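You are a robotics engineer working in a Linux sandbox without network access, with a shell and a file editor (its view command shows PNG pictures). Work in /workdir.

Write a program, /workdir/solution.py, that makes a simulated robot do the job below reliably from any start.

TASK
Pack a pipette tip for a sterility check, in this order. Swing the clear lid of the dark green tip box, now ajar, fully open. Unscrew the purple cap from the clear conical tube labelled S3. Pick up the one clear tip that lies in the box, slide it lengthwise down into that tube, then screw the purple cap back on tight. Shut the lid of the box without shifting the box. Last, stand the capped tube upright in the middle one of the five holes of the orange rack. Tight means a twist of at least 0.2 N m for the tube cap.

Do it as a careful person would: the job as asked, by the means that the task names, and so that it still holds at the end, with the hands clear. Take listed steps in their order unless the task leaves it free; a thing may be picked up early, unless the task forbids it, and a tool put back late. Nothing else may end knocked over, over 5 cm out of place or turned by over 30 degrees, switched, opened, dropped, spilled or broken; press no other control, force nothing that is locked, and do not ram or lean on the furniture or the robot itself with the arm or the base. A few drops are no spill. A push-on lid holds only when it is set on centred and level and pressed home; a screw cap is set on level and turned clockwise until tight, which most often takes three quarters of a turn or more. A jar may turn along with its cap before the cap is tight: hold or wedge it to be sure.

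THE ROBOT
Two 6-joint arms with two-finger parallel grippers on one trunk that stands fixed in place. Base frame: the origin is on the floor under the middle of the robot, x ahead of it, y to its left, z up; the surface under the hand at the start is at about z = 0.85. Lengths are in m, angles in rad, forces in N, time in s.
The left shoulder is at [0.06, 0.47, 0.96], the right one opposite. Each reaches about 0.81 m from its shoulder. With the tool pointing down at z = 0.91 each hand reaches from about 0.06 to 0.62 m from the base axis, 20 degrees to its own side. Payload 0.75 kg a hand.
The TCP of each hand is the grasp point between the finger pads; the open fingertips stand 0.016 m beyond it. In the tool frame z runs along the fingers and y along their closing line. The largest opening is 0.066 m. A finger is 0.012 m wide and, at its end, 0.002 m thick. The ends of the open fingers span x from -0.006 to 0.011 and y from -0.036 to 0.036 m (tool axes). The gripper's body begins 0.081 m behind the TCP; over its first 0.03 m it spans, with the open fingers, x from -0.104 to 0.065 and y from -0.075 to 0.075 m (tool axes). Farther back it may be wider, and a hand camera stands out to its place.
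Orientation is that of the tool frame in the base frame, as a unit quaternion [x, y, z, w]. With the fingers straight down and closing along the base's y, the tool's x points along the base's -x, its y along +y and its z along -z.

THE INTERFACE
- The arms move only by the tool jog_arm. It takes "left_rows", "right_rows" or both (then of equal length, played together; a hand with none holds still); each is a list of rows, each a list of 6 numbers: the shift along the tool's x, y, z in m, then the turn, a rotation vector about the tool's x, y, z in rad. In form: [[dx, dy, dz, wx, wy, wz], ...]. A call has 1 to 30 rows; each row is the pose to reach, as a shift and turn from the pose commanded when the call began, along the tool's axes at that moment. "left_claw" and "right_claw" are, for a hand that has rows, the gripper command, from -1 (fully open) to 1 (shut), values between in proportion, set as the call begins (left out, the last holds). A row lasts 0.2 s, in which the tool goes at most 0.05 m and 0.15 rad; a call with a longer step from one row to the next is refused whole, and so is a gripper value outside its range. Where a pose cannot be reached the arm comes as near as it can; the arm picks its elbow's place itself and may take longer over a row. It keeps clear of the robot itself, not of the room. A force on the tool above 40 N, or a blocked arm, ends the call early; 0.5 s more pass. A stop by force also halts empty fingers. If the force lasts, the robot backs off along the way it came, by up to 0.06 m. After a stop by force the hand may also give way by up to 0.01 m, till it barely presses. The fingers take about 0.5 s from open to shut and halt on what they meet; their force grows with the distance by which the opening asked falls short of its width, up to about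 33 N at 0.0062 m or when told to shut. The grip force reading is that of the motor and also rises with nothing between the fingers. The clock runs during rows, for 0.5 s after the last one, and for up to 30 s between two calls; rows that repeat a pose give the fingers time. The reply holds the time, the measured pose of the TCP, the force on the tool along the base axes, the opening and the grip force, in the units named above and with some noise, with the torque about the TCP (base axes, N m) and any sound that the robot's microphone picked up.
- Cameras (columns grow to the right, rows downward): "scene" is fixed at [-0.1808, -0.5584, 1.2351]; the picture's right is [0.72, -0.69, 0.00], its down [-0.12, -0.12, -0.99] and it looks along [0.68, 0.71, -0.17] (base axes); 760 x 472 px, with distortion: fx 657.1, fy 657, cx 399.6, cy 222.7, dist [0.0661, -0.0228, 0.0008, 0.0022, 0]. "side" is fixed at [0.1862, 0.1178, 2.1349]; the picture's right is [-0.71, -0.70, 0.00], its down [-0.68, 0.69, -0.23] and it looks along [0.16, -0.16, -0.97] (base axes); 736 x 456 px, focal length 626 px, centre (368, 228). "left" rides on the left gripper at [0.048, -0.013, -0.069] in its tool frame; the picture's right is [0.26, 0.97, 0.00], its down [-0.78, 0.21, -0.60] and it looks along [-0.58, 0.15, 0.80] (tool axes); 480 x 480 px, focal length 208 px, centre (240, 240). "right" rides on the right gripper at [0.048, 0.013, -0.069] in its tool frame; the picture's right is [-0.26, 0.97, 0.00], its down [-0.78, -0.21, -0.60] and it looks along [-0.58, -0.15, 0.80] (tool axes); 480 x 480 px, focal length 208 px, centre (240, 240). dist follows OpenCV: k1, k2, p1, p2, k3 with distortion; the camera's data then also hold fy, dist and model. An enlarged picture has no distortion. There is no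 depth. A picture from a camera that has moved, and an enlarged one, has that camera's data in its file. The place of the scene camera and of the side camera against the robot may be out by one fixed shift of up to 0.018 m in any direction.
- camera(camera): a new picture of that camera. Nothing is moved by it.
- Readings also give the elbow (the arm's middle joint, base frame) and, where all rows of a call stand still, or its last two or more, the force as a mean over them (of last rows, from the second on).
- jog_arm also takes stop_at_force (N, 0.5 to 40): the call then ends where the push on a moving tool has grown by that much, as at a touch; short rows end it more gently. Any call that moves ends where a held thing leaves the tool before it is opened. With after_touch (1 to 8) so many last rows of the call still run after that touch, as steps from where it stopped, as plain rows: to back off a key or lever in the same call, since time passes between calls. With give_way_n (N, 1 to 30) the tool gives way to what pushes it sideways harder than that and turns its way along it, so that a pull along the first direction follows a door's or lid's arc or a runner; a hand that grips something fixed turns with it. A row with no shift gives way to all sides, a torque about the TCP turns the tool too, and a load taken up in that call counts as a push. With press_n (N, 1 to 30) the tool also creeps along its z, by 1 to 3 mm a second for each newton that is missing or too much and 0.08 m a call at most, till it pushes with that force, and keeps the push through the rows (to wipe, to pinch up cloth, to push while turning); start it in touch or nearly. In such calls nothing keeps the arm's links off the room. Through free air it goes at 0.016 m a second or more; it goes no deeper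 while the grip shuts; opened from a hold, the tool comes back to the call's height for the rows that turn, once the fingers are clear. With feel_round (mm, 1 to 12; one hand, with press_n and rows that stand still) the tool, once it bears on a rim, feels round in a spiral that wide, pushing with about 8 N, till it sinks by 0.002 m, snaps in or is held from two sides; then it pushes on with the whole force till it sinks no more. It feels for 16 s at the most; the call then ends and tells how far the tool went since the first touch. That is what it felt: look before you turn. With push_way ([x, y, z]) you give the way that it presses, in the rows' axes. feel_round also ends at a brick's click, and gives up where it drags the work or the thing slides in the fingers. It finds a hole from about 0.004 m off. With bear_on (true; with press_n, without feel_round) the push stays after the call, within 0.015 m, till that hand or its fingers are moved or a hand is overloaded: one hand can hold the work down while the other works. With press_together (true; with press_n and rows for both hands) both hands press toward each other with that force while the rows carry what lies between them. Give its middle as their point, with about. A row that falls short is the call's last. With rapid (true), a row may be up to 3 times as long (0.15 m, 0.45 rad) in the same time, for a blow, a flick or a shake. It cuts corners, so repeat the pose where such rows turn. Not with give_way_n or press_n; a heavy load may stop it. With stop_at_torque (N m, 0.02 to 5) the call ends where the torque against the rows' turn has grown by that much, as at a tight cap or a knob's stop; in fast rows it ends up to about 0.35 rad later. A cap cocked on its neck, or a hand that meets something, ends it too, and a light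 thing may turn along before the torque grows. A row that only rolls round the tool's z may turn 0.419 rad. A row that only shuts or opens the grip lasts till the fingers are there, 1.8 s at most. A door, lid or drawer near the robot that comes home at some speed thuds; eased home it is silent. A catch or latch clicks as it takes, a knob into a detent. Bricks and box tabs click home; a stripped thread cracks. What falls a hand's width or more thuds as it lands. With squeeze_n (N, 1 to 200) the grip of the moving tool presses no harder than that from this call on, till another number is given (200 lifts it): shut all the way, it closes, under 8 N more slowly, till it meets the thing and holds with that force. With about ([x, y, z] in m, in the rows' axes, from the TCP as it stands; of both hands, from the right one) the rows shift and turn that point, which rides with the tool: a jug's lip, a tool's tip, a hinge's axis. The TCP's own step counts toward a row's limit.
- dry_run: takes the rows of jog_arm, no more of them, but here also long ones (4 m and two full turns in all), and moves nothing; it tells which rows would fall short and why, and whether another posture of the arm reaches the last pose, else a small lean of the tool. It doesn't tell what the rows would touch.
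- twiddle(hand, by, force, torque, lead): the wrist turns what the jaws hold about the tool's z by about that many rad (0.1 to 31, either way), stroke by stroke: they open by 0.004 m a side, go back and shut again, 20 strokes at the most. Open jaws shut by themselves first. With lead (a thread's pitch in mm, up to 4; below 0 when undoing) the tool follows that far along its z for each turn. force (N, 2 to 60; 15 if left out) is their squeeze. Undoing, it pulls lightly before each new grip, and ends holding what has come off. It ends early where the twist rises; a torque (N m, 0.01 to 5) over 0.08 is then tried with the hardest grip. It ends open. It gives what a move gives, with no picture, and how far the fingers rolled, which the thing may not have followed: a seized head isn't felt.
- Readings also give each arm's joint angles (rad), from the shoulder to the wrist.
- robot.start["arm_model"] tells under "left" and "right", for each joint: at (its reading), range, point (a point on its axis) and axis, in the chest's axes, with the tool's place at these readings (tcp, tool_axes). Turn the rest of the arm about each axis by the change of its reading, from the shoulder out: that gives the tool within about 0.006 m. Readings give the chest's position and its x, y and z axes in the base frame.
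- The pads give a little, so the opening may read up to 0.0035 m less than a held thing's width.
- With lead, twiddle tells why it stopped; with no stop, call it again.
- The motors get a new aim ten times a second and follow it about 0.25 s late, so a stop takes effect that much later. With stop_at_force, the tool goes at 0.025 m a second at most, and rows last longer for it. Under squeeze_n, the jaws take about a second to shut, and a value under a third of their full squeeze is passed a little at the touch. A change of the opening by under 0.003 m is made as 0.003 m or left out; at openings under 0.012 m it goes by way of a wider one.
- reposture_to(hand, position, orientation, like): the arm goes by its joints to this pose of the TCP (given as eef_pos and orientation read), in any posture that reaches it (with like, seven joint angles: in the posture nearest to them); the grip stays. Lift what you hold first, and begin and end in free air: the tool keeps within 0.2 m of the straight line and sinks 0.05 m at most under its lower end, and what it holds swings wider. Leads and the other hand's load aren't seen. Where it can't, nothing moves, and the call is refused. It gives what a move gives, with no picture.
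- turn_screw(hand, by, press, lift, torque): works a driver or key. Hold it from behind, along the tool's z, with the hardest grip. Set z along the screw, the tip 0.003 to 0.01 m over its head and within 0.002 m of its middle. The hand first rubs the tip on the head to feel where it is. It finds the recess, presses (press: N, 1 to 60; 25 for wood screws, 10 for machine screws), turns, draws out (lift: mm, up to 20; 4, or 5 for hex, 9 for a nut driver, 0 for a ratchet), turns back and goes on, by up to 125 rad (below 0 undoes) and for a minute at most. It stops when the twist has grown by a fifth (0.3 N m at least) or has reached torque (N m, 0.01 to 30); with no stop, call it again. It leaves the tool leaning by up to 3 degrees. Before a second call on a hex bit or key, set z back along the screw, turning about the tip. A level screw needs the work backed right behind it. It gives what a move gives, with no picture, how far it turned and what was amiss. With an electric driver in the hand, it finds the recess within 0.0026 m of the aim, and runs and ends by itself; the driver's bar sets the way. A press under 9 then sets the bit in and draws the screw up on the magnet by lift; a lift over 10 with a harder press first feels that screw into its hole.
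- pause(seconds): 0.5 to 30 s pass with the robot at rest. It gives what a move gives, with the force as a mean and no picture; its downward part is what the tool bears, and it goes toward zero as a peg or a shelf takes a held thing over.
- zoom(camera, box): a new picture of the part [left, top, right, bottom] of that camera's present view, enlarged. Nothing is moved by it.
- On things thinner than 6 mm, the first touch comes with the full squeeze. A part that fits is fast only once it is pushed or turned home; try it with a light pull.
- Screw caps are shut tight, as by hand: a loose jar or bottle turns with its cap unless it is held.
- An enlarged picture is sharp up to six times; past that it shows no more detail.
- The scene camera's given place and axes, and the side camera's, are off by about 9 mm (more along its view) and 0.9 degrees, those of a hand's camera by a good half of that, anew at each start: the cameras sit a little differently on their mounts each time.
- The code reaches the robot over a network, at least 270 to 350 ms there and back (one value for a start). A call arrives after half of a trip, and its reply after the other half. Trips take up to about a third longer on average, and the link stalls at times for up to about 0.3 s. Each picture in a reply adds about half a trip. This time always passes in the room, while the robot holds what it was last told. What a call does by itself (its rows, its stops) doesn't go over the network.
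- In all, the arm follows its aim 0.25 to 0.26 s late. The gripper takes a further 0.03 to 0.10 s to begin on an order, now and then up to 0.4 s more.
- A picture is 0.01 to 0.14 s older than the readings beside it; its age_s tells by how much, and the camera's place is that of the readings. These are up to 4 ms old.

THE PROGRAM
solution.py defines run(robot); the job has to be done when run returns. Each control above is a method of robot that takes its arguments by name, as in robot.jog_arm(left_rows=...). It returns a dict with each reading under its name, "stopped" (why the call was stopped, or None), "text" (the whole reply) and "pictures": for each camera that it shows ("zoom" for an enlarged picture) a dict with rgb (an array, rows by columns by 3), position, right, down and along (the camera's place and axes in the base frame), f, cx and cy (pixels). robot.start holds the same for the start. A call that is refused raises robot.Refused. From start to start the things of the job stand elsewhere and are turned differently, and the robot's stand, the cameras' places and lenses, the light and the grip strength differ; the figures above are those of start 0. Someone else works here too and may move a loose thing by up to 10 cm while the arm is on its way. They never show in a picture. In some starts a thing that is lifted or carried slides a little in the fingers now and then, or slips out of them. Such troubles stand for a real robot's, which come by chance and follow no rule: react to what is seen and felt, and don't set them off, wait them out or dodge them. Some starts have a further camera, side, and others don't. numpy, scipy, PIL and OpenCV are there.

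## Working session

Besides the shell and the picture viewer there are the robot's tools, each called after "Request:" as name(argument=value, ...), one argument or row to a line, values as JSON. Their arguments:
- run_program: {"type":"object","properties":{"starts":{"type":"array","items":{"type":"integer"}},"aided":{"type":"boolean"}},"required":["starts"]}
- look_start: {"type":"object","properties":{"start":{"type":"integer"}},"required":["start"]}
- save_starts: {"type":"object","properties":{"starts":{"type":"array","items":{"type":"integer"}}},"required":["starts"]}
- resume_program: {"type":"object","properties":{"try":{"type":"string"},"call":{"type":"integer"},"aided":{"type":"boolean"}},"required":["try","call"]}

Start 0 reads:
clock: 0.0
left_eef_pos: [0.2798, 0.079, 1.1485]
left_orientation: [0.0, 1.0, 0.006, -0.003]
left_ft_force: [0.4, -0.7, 0.9]
left_torque: [0.04, 0.04, -0.02]
left_opening: 0.0659
left_gripper_force: 0.1
left_joint angles: [1.059, 0.48, 0.0, 0.571, 0.0, 2.107, 1.058]
left_elbow: [0.1539, 0.3031, 1.1989]
right_eef_pos: [0.3019, -0.1852, 1.1498]
right_orientation: [0.0, 1.0, -0.003, -0.003]
right_ft_force: [0.6, -0.3, 0.0]
right_torque: [-0.03, 0.03, 0.04]
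right_opening: 0.0659
right_gripper_force: 0.0
right_joint angles: [0.866, 0.11, 0.0, 1.129, 0.0, 1.913, 0.866]
right_elbow: [0.1201, -0.3999, 1.252]
chest position: [-0.0001, -0.0, 0.96]
chest axes: [[1.0, 0.0, 0.0], [0.0, 1.0, 0.0], [0.0, 0.0, 1.0]]
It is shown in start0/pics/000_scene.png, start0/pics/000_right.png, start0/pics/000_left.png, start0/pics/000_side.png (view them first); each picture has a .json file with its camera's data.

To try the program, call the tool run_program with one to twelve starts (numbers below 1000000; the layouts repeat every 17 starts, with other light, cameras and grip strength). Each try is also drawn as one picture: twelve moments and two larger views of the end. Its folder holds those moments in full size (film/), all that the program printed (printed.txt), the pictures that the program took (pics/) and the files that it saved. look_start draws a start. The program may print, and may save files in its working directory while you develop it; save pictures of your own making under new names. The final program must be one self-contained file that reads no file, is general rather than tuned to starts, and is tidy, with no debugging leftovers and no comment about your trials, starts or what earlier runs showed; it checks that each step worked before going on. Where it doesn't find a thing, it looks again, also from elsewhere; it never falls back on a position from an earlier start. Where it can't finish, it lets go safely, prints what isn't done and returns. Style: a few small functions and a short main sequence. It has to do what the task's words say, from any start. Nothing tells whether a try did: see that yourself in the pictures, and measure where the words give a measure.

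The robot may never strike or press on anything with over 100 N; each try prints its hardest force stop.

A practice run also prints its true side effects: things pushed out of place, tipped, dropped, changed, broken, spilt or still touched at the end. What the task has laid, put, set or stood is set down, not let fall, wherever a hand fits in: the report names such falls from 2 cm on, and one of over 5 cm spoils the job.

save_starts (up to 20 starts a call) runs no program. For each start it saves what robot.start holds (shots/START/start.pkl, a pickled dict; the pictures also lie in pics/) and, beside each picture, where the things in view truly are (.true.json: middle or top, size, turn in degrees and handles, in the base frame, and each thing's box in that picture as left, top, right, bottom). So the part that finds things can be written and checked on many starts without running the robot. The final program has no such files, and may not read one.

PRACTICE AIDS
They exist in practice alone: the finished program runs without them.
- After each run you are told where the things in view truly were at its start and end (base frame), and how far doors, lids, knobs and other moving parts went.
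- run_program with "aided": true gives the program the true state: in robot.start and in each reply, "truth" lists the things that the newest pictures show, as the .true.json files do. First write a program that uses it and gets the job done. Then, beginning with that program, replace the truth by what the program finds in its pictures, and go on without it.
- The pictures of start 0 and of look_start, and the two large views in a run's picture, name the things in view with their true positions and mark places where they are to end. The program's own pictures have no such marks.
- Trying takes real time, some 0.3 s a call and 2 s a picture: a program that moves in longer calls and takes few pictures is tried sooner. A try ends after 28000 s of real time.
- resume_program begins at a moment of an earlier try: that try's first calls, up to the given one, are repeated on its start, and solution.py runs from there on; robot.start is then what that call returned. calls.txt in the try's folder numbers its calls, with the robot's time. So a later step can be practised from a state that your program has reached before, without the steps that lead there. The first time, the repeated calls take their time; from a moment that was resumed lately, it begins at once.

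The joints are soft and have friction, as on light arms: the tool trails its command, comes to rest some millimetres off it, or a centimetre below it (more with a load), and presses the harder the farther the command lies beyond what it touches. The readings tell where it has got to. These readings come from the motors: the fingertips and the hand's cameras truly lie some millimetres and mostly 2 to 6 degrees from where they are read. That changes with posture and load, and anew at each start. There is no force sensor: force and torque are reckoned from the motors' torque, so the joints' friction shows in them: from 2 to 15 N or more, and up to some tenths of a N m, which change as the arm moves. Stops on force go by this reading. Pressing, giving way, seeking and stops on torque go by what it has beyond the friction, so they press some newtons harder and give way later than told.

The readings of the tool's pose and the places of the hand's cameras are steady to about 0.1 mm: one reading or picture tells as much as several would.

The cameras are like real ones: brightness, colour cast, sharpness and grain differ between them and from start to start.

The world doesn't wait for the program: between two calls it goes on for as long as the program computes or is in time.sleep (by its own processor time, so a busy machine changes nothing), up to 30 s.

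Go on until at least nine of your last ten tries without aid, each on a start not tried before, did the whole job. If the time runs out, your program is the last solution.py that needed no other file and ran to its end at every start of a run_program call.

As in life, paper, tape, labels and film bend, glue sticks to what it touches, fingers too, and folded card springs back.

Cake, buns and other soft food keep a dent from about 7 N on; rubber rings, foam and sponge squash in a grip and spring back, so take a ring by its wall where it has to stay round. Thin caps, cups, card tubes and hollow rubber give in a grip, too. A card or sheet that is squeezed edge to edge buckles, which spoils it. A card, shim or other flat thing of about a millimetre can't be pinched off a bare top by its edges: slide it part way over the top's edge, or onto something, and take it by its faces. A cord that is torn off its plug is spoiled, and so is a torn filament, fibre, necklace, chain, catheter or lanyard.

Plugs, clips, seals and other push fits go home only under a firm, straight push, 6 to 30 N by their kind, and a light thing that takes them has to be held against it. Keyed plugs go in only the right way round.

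```bash
cd /workdir; ls -laR . | head -50; for f in start0/pics/*.json; do echo $f; cat $f; echo; done; nproc; free -g; python3 -c "import cv2, scipy, numpy; print(cv2.__version__, scipy.__version__, numpy.__version__)"; pip list 2>/dev/null | head -60
```

```text
.:
total 16
drwxr-xr-x  4 agent agent 4096 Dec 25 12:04 .
drwxr-xr-x 22 root  root  4096 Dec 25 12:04 ..
drwxr-xr-x  2 agent agent 4096 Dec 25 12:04 pics
drwxr-xr-x  3 agent agent 4096 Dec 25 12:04 start0

./pics:
total 8
drwxr-xr-x 2 agent agent 4096 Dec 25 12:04 .
drwxr-xr-x 4 agent agent 4096 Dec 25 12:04 ..

./start0:
total 12
drwxr-xr-x 3 agent agent 4096 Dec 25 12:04 .
drwxr-xr-x 4 agent agent 4096 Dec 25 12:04 ..
drwxr-xr-x 2 agent agent 4096 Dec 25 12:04 pics

./start0/pics:
total 1660
drwxr-xr-x 2 agent agent   4096 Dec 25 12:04 .
drwxr-xr-x 3 agent agent   4096 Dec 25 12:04 ..
-rw-r--r-- 1 agent agent    195 Jan  1  1970 000_left.json
-rw-r--r-- 1 agent agent 346186 Jan  1  1970 000_left.png
-rw-r--r-- 1 agent agent    201 Jan  1  1970 000_right.json
-rw-r--r-- 1 agent agent 383877 Jan  1  1970 000_right.png
-rw-r--r-- 1 agent agent    277 Jan  1  1970 000_scene.json
-rw-r--r-- 1 agent agent 453937 Jan  1  1970 000_scene.png
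-rw-r--r-- 1 agent agent    199 Jan  1  1970 000_side.json
-rw-r--r-- 1 agent agent 485789 Jan  1  1970 000_side.png
start0/pics/000_left.json
{"position": [0.2323, 0.0655, 1.2178], "right": [-0.2546, 0.967, 0.0125], "down": [0.7799, 0.1976, 0.594], "along": [0.5719, 0.1609, -0.8045], "f": 208.4, "cx": 240.0, "cy": 240.0, "age_s": 0.03}
start0/pics/000_right.json
{"position": [0.2542, -0.1724, 1.2193], "right": [0.2571, 0.9663, -0.0095], "down": [0.7793, -0.2016, 0.5934], "along": [0.5715, -0.1599, -0.8049], "f": 208.4, "cx": 240.0, "cy": 240.0, "age_s": 0.021}
start0/pics/000_scene.json
{"position": [-0.1808, -0.5584, 1.2351], "right": [0.722, -0.6918, 0.0], "down": [-0.1184, -0.1235, -0.9853], "along": [0.6817, 0.7114, -0.1711], "f": 657.1, "cx": 399.6, "cy": 222.7, "fy": 657.0, "dist": [0.0661, -0.0228, 0.0008, 0.0022, 0], "model": "radial", "age_s": 0.058}
start0/pics/000_side.json
{"position": [0.1862, 0.1178, 2.1349], "right": [-0.7129, -0.7013, 0.0], "down": [-0.6831, 0.6944, -0.2263], "along": [0.1587, -0.1613, -0.9741], "f": 626.4, "cx": 368.0, "cy": 228.0, "age_s": 0.045}
2
               total        used        free      shared  buff/cache   available
Mem:               3           0           3           0           0           3
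Swap:              0           0           0
4.12.0 1.16.1 2.3.5
```

View /workdir/start0/pics/000_scene.png

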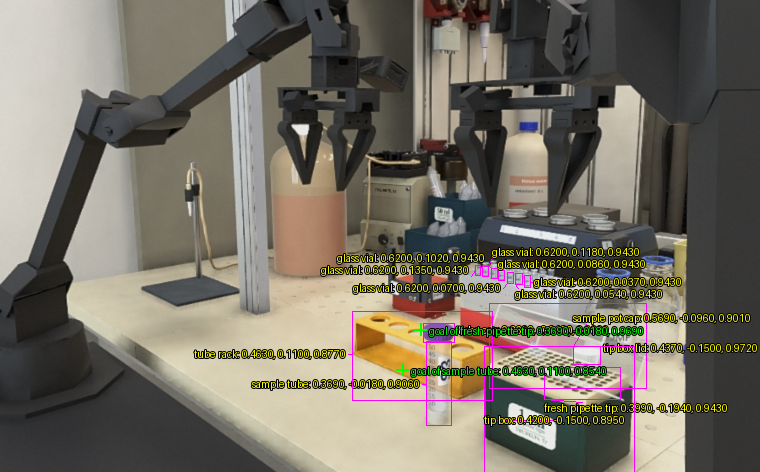

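View /workdir/start0/pics/000_right.png

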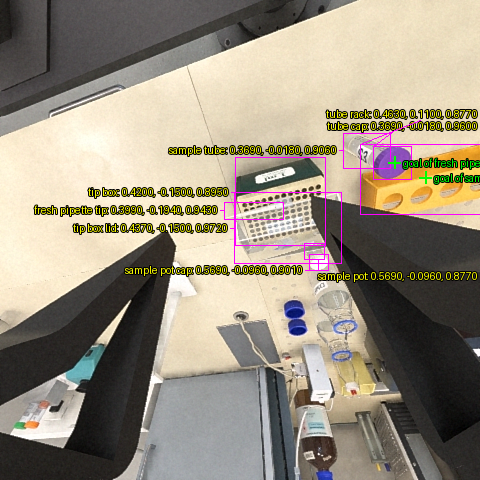

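View /workdir/start0/pics/000_left.png

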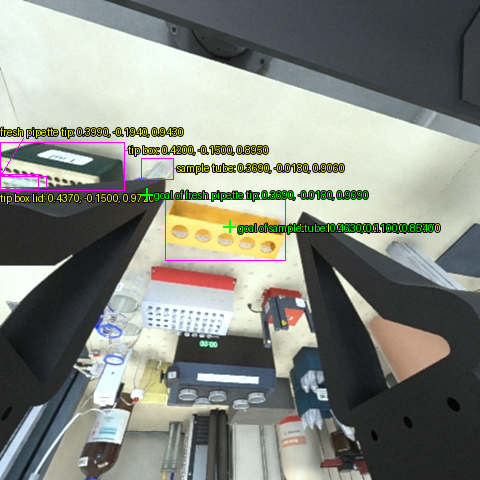

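View /workdir/start0/pics/000_side.png

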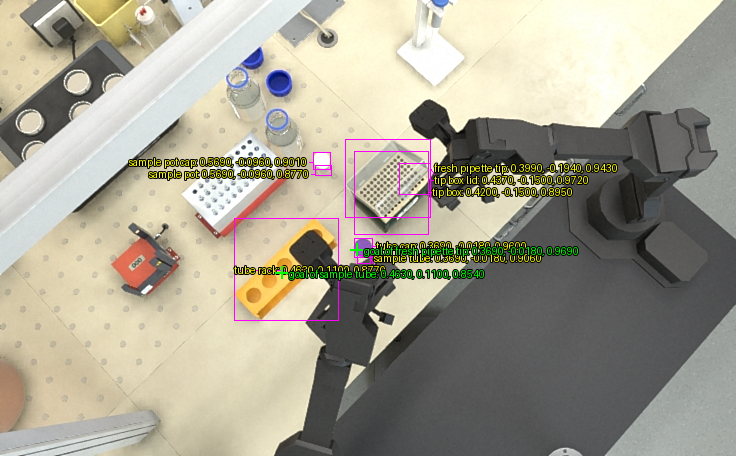

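Request:
save_starts(
  starts=[0,1,2,3,4,5,6,7,8,9,10,11,12,13,14,15,16],
)

```text
shots/0: start.pkl, pics/000_scene.true.json, pics/000_right.true.json, pics/000_left.true.json, pics/000_side.true.json
shots/1: start.pkl, pics/000_scene.true.json, pics/000_right.true.json, pics/000_left.true.json, pics/000_side.true.json
shots/2: start.pkl, pics/000_scene.true.json, pics/000_right.true.json, pics/000_left.true.json, pics/000_side.true.json
shots/3: start.pkl, pics/000_scene.true.json, pics/000_right.true.json, pics/000_left.true.json, pics/000_side.true.json
shots/4: start.pkl, pics/000_scene.true.json, pics/000_right.true.json, pics/000_left.true.json, pics/000_side.true.json
shots/5: start.pkl, pics/000_scene.true.json, pics/000_right.true.json, pics/000_left.true.json, pics/000_side.true.json
shots/6: start.pkl, pics/000_scene.true.json, pics/000_right.true.json, pics/000_left.true.json, pics/000_side.true.json
shots/7: start.pkl, pics/000_scene.true.json, pics/000_right.true.json, pics/000_left.true.json, pics/000_side.true.json
shots/8: start.pkl, pics/000_scene.true.json, pics/000_right.true.json, pics/000_left.true.json, pics/000_side.true.json
shots/9: start.pkl, pics/000_scene.true.json, pics/000_right.true.json, pics/000_left.true.json, pics/000_side.true.json
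shots/10: start.pkl, pics/000_scene.true.json, pics/000_right.true.json, pics/000_left.true.json, pics/000_side.true.json
shots/11: start.pkl, pics/000_scene.true.json, pics/000_right.true.json, pics/000_left.true.json, pics/000_side.true.json
shots/12: start.pkl, pics/000_scene.true.json, pics/000_right.true.json, pics/000_left.true.json, pics/000_side.true.json
shots/13: start.pkl, pics/000_scene.true.json, pics/000_right.true.json, pics/000_left.true.json, pics/000_side.true.json
shots/14: start.pkl, pics/000_scene.true.json, pics/000_right.true.json, pics/000_left.true.json, pics/000_side.true.json
shots/15: start.pkl, pics/000_scene.true.json, pics/000_right.true.json, pics/000_left.true.json, pics/000_side.true.json
shots/16: start.pkl, pics/000_scene.true.json, pics/000_right.true.json, pics/000_left.true.json, pics/000_side.true.json
```

```bash
cd /workdir; ls shots/0 shots/0/pics; python3 -c "
import pickle, numpy as np, json
d=pickle.load(open('shots/0/start.pkl','rb'))
for k,v in d.items():
    if k=='pictures':
        for c,p in v.items():
            print(c,{kk:(vv.shape if kk=='rgb' else vv) for kk,vv in p.items()})
    else: print(k,':',v)
"; cat shots/0/pics/000_scene.true.json; echo; cat shots/0/pics/000_right.true.json
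```

```text
shots/0:
pics
start.pkl

shots/0/pics:
000_left.json
000_left.png
000_left.true.json
000_right.json
000_right.png
000_right.true.json
000_scene.json
000_scene.png
000_scene.true.json
000_side.json
000_side.png
000_side.true.json
stopped : None
text : clock: 0.0
left_eef_pos: [0.2798, 0.079, 1.1485]
left_orientation: [0.0, 1.0, 0.006, -0.003]
left_ft_force: [0.4, -0.7, 0.9]
left_torque: [0.04, 0.04, -0.02]
left_opening: 0.0659
left_gripper_force: 0.1
left_joint angles: [1.059, 0.48, 0.0, 0.571, 0.0, 2.107, 1.058]
left_elbow: [0.1539, 0.3031, 1.1989]
right_eef_pos: [0.3019, -0.1852, 1.1498]
right_orientation: [0.0, 1.0, -0.003, -0.003]
right_ft_force: [0.6, -0.3, 0.0]
right_torque: [-0.03, 0.03, 0.04]
right_opening: 0.0659
right_gripper_force: 0.0
right_joint angles: [0.866, 0.11, 0.0, 1.129, 0.0, 1.913, 0.866]
right_elbow: [0.1201, -0.3999, 1.252]
chest position: [-0.0001, -0.0, 0.96]
chest axes: [[1.0, 0.0, 0.0], [0.0, 1.0, 0.0], [0.0, 0.0, 1.0]]
clock : 0.0
left_eef_pos : [0.2798, 0.079, 1.1485]
left_orientation : [0.0, 1.0, 0.006, -0.003]
left_ft_force : [0.4, -0.7, 0.9]
left_torque : [0.04, 0.04, -0.02]
left_opening : 0.0659
left_gripper_force : 0.1
left_joint angles : [1.059, 0.48, 0.0, 0.571, 0.0, 2.107, 1.058]
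left_elbow : [0.1539, 0.3031, 1.1989]
right_eef_pos : [0.3019, -0.1852, 1.1498]
right_orientation : [0.0, 1.0, -0.003, -0.003]
right_ft_force : [0.6, -0.3, 0.0]
right_torque : [-0.03, 0.03, 0.04]
right_opening : 0.0659
right_gripper_force : 0.0
right_joint angles : [0.866, 0.11, 0.0, 1.129, 0.0, 1.913, 0.866]
right_elbow : [0.1201, -0.3999, 1.252]
chest position : [-0.0001, -0.0, 0.96]
chest axes : [[1.0, 0.0, 0.0], [0.0, 1.0, 0.0], [0.0, 0.0, 1.0]]
scene {'position': array([-0.1808, -0.5584,  1.2351]), 'right': array([ 0.722 , -0.6918,  0.    ]), 'down': array([-0.1184, -0.1235, -0.9853]), 'along': array([ 0.6817,  0.7114, -0.1711]), 'f': 657.1, 'cx': 399.6, 'cy': 222.7, 'fy': 657.0, 'dist': array([ 0.0661, -0.0228,  0.0008,  0.0022,  0.    ]), 'model': 'radial', 'age_s': 0.058, 'rgb': (472, 760, 3)}
right {'position': array([ 0.2542, -0.1724,  1.2193]), 'right': array([ 0.2571,  0.9663, -0.0095]), 'down': array([ 0.7793, -0.2016,  0.5934]), 'along': array([ 0.5715, -0.1599, -0.8049]), 'f': 208.4, 'cx': 240.0, 'cy': 240.0, 'age_s': 0.021, 'rgb': (480, 480, 3)}
left {'position': array([0.2323, 0.0655, 1.2178]), 'right': array([-0.2546,  0.967 ,  0.0125]), 'down': array([0.7799, 0.1976, 0.594 ]), 'along': array([ 0.5719,  0.1609, -0.8045]), 'f': 208.4, 'cx': 240.0, 'cy': 240.0, 'age_s': 0.03, 'rgb': (480, 480, 3)}
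side {'position': array([0.1862, 0.1178, 2.1349]), 'right': array([-0.7129, -0.7013,  0.    ]), 'down': array([-0.6831,  0.6944, -0.2263]), 'along': array([ 0.1587, -0.1613, -0.9741]), 'f': 626.4, 'cx': 368.0, 'cy': 228.0, 'age_s': 0.045, 'rgb': (456, 736, 3)}
arm_model : {'left': {'at': [1.05907, 0.47927, 0.0, 0.57002, -0.00017, 2.10626, 1.05802], 'range': [[-3.05433, 3.05433], [-1.81514, 1.22173], [0.0, 0.0], [0.03491, 3.10669], [-3.05433, 3.05433], [-1.8326, 2.19911], [-3.05433, 3.05433]], 'point': [[0.06, 0.47, -0.0481], [0.06, 0.47, 0.0], [0.06, 0.47, 0.0], [0.1536, 0.3033, 0.2387], [0.2385, 0.1521, 0.3384], [0.281, 0.0765, 0.3882], [0.2803, 0.0778, 0.2835]], 'axis': [[0.0, 0.0, -1.0], [0.8719, 0.4897, 0.0], [0.0, 0.0, 0.0], [0.8719, 0.4897, 0.0], [-0.4246, 0.756, -0.4983], [0.8718, 0.4898, 0.0002], [0.0066, -0.0122, 0.9999]], 'slides': [False, False, False, False, False, False, False], 'tcp': [0.2797, 0.079, 0.1885], 'tool_axes': [[-1.0, 0.0, 0.0058], [0.0001, 0.9999, 0.0122], [-0.0058, 0.0122, -0.9999]]}, 'right': {'at': [0.86603, 0.10961, 0.0, 1.12888, 0.0007, 1.91288, 0.86533], 'range': [[-3.05433, 3.05433], [-1.81514, 1.22173], [0.0, 0.0], [0.03491, 3.10669], [-3.05433, 3.05433], [-1.8326, 2.19911], [-3.05433, 3.05433]], 'point': [[0.06, -0.47, -0.048], [0.06, -0.47, 0.0], [0.06, -0.47, 0.0], [0.1196, -0.3999, 0.2917], [0.2421, -0.2559, 0.357], [0.3033, -0.1839, 0.3896], [0.3026, -0.1846, 0.2848]], 'axis': [[0.0, 0.0, 1.0], [-0.7618, 0.6478, 0.0], [0.0, 0.0, 0.0], [-0.7618, 0.6478, 0.0], [0.6123, 0.7201, 0.3263], [-0.762, 0.6476, 0.0007], [-0.0068, -0.0069, -1.0]], 'slides': [False, False, False, False, False, False, False], 'tcp': [0.302, -0.1853, 0.1899], 'tool_axes': [[-1.0, -0.0001, 0.006], [-0.0002, 1.0, -0.0069], [-0.006, -0.0069, -1.0]]}}
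{"time_s": 0.0, "things": [{"name": "tip box lid", "centre": [0.437, -0.15, 0.972], "handles": [[0.381, -0.15, 0.972]], "moves": "turns", "axis": [0.0, 1.0, 0.0], "pivot": [0.47, -0.15, 0.927], "now": 29.8, "shut_open": [0.0, 115.0], "box": [489, 303, 646, 388]}, {"name": "sample tube", "centre": [0.369, -0.018, 0.906], "size": [0.029, 0.028, 0.113], "yaw": -96.0, "tilt": 0, "foot_top_z": [0.85, 0.963], "box": [426, 341, 451, 425]}, {"name": "fresh pipette tip", "centre": [0.399, -0.194, 0.943], "size": [0.01, 0.01, 0.088], "yaw": 8.0, "tilt": 93, "foot_top_z": [0.935, 0.951], "box": [544, 367, 620, 399]}, {"name": "tube rack hole 3", "top": [0.463, 0.11, 0.854], "size": [0.032, 0.032], "yaw": -90.0}, {"name": "tube cap", "centre": [0.369, -0.018, 0.96], "size": [0.035, 0.035, 0.012], "yaw": -96.0, "tilt": 0, "foot_top_z": [0.954, 0.966], "box": [423, 323, 454, 342]}, {"name": "tip box", "centre": [0.42, -0.15, 0.895], "size": [0.128, 0.092, 0.09], "yaw": -90.0, "tilt": 0, "foot_top_z": [0.85, 0.94], "box": [484, 346, 634, 476]}, {"name": "tube rack", "centre": [0.463, 0.11, 0.877], "size": [0.22, 0.072, 0.055], "yaw": -90.0, "tilt": 0, "foot_top_z": [0.85, 0.905], "box": [352, 311, 492, 400]}, {"name": "sample pot cap", "centre": [0.569, -0.096, 0.901], "size": [0.034, 0.034, 0.012], "yaw": -90.0, "tilt": 0, "foot_top_z": [0.895, 0.907], "box": [573, 346, 600, 364]}, {"name": "sample pot", "centre": [0.569, -0.096, 0.877], "size": [0.032, 0.032, 0.054], "yaw": -90.0, "tilt": 0, "foot_top_z": [0.85, 0.904]}, {"name": "glass vial", "centre": [0.62, 0.086, 0.943], "size": [0.009, 0.009, 0.06], "yaw": -99.0, "tilt": 0, "foot_top_z": [0.914, 0.973], "box": [498, 270, 504, 280]}, {"name": "glass vial", "centre": [0.62, 0.07, 0.943], "size": [0.009, 0.009, 0.06], "yaw": -62.0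, "tilt": 0, "foot_top_z": [0.914, 0.973], "box": [507, 272, 513, 283]}, {"name": "glass vial", "centre": [0.62, 0.102, 0.943], "size": [0.009, 0.009, 0.06], "yaw": -86.0, "tilt": 0, "foot_top_z": [0.914, 0.973], "box": [491, 268, 497, 278]}, {"name": "glass vial", "centre": [0.62, 0.054, 0.943], "size": [0.009, 0.009, 0.06], "yaw": -75.0, "tilt": 0, "foot_top_z": [0.914, 0.973], "box": [515, 273, 522, 284]}, {"name": "glass vial", "centre": [0.62, 0.118, 0.943], "size": [0.009, 0.009, 0.06], "yaw": -73.0, "tilt": 0, "foot_top_z": [0.914, 0.973], "box": [482, 266, 488, 276]}, {"name": "glass vial", "centre": [0.62, 0.037, 0.943], "size": [0.009, 0.009, 0.06], "yaw": -88.0, "tilt": 0, "foot_top_z": [0.914, 0.973], "box": [524, 275, 530, 287]}, {"name": "glass vial", "centre": [0.62, 0.135, 0.943], "size": [0.009, 0.009, 0.06], "yaw": -110.0, "tilt": 0, "foot_top_z": [0.914, 0.973], "box": [475, 265, 480, 275]}]}
{"time_s": 0.0, "things": [{"name": "tip box lid", "centre": [0.437, -0.15, 0.972], "handles": [[0.381, -0.15, 0.972]], "moves": "turns", "axis": [0.0, 1.0, 0.0], "pivot": [0.47, -0.15, 0.927], "now": 29.8, "shut_open": [0.0, 115.0], "box": [234, 192, 341, 263]}, {"name": "sample tube", "centre": [0.369, -0.018, 0.906], "size": [0.029, 0.028, 0.113], "yaw": -96.0, "tilt": 0, "foot_top_z": [0.85, 0.963], "box": [343, 133, 390, 168]}, {"name": "fresh pipette tip", "centre": [0.399, -0.194, 0.943], "size": [0.01, 0.01, 0.088], "yaw": 8.0, "tilt": 93, "foot_top_z": [0.935, 0.951], "box": [224, 202, 283, 219]}, {"name": "tube rack hole 3", "top": [0.463, 0.11, 0.854], "size": [0.032, 0.032], "yaw": -90.0}, {"name": "tube cap", "centre": [0.369, -0.018, 0.96], "size": [0.035, 0.035, 0.012], "yaw": -96.0, "tilt": 0, "foot_top_z": [0.954, 0.966], "box": [373, 146, 411, 179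]}, {"name": "tip box", "centre": [0.42, -0.15, 0.895], "size": [0.128, 0.092, 0.09], "yaw": -90.0, "tilt": 0, "foot_top_z": [0.85, 0.94], "box": [235, 157, 325, 245]}, {"name": "tube rack", "centre": [0.463, 0.11, 0.877], "size": [0.22, 0.072, 0.055], "yaw": -90.0, "tilt": 0, "foot_top_z": [0.85, 0.905], "box": [360, 144, 480, 214]}, {"name": "sample pot cap", "centre": [0.569, -0.096, 0.901], "size": [0.034, 0.034, 0.012], "yaw": -90.0, "tilt": 0, "foot_top_z": [0.895, 0.907], "box": [309, 254, 328, 270]}, {"name": "sample pot", "centre": [0.569, -0.096, 0.877], "size": [0.032, 0.032, 0.054], "yaw": -90.0, "tilt": 0, "foot_top_z": [0.85, 0.904], "box": [304, 243, 324, 259]}, {"name": "glass vial", "centre": [0.62, 0.086, 0.943], "size": [0.009, 0.009, 0.06], "yaw": -99.0, "tilt": 0, "foot_top_z": [0.914, 0.973]}, {"name": "glass vial", "centre": [0.62, 0.07, 0.943], "size": [0.009, 0.009, 0.06], "yaw": -62.0, "tilt": 0, "foot_top_z": [0.914, 0.973]}, {"name": "glass vial", "centre": [0.62, 0.102, 0.943], "size": [0.009, 0.009, 0.06], "yaw": -86.0, "tilt": 0, "foot_top_z": [0.914, 0.973]}, {"name": "glass vial", "centre": [0.62, 0.054, 0.943], "size": [0.009, 0.009, 0.06], "yaw": -75.0, "tilt": 0, "foot_top_z": [0.914, 0.973]}, {"name": "glass vial", "centre": [0.62, 0.118, 0.943], "size": [0.009, 0.009, 0.06], "yaw": -73.0, "tilt": 0, "foot_top_z": [0.914, 0.973]}, {"name": "glass vial", "centre": [0.62, 0.037, 0.943], "size": [0.009, 0.009, 0.06], "yaw": -88.0, "tilt": 0, "foot_top_z": [0.914, 0.973]}, {"name": "glass vial", "centre": [0.62, 0.135, 0.943], "size": [0.009, 0.009, 0.06], "yaw": -110.0, "tilt": 0, "foot_top_z": [0.914, 0.973]}]}
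```

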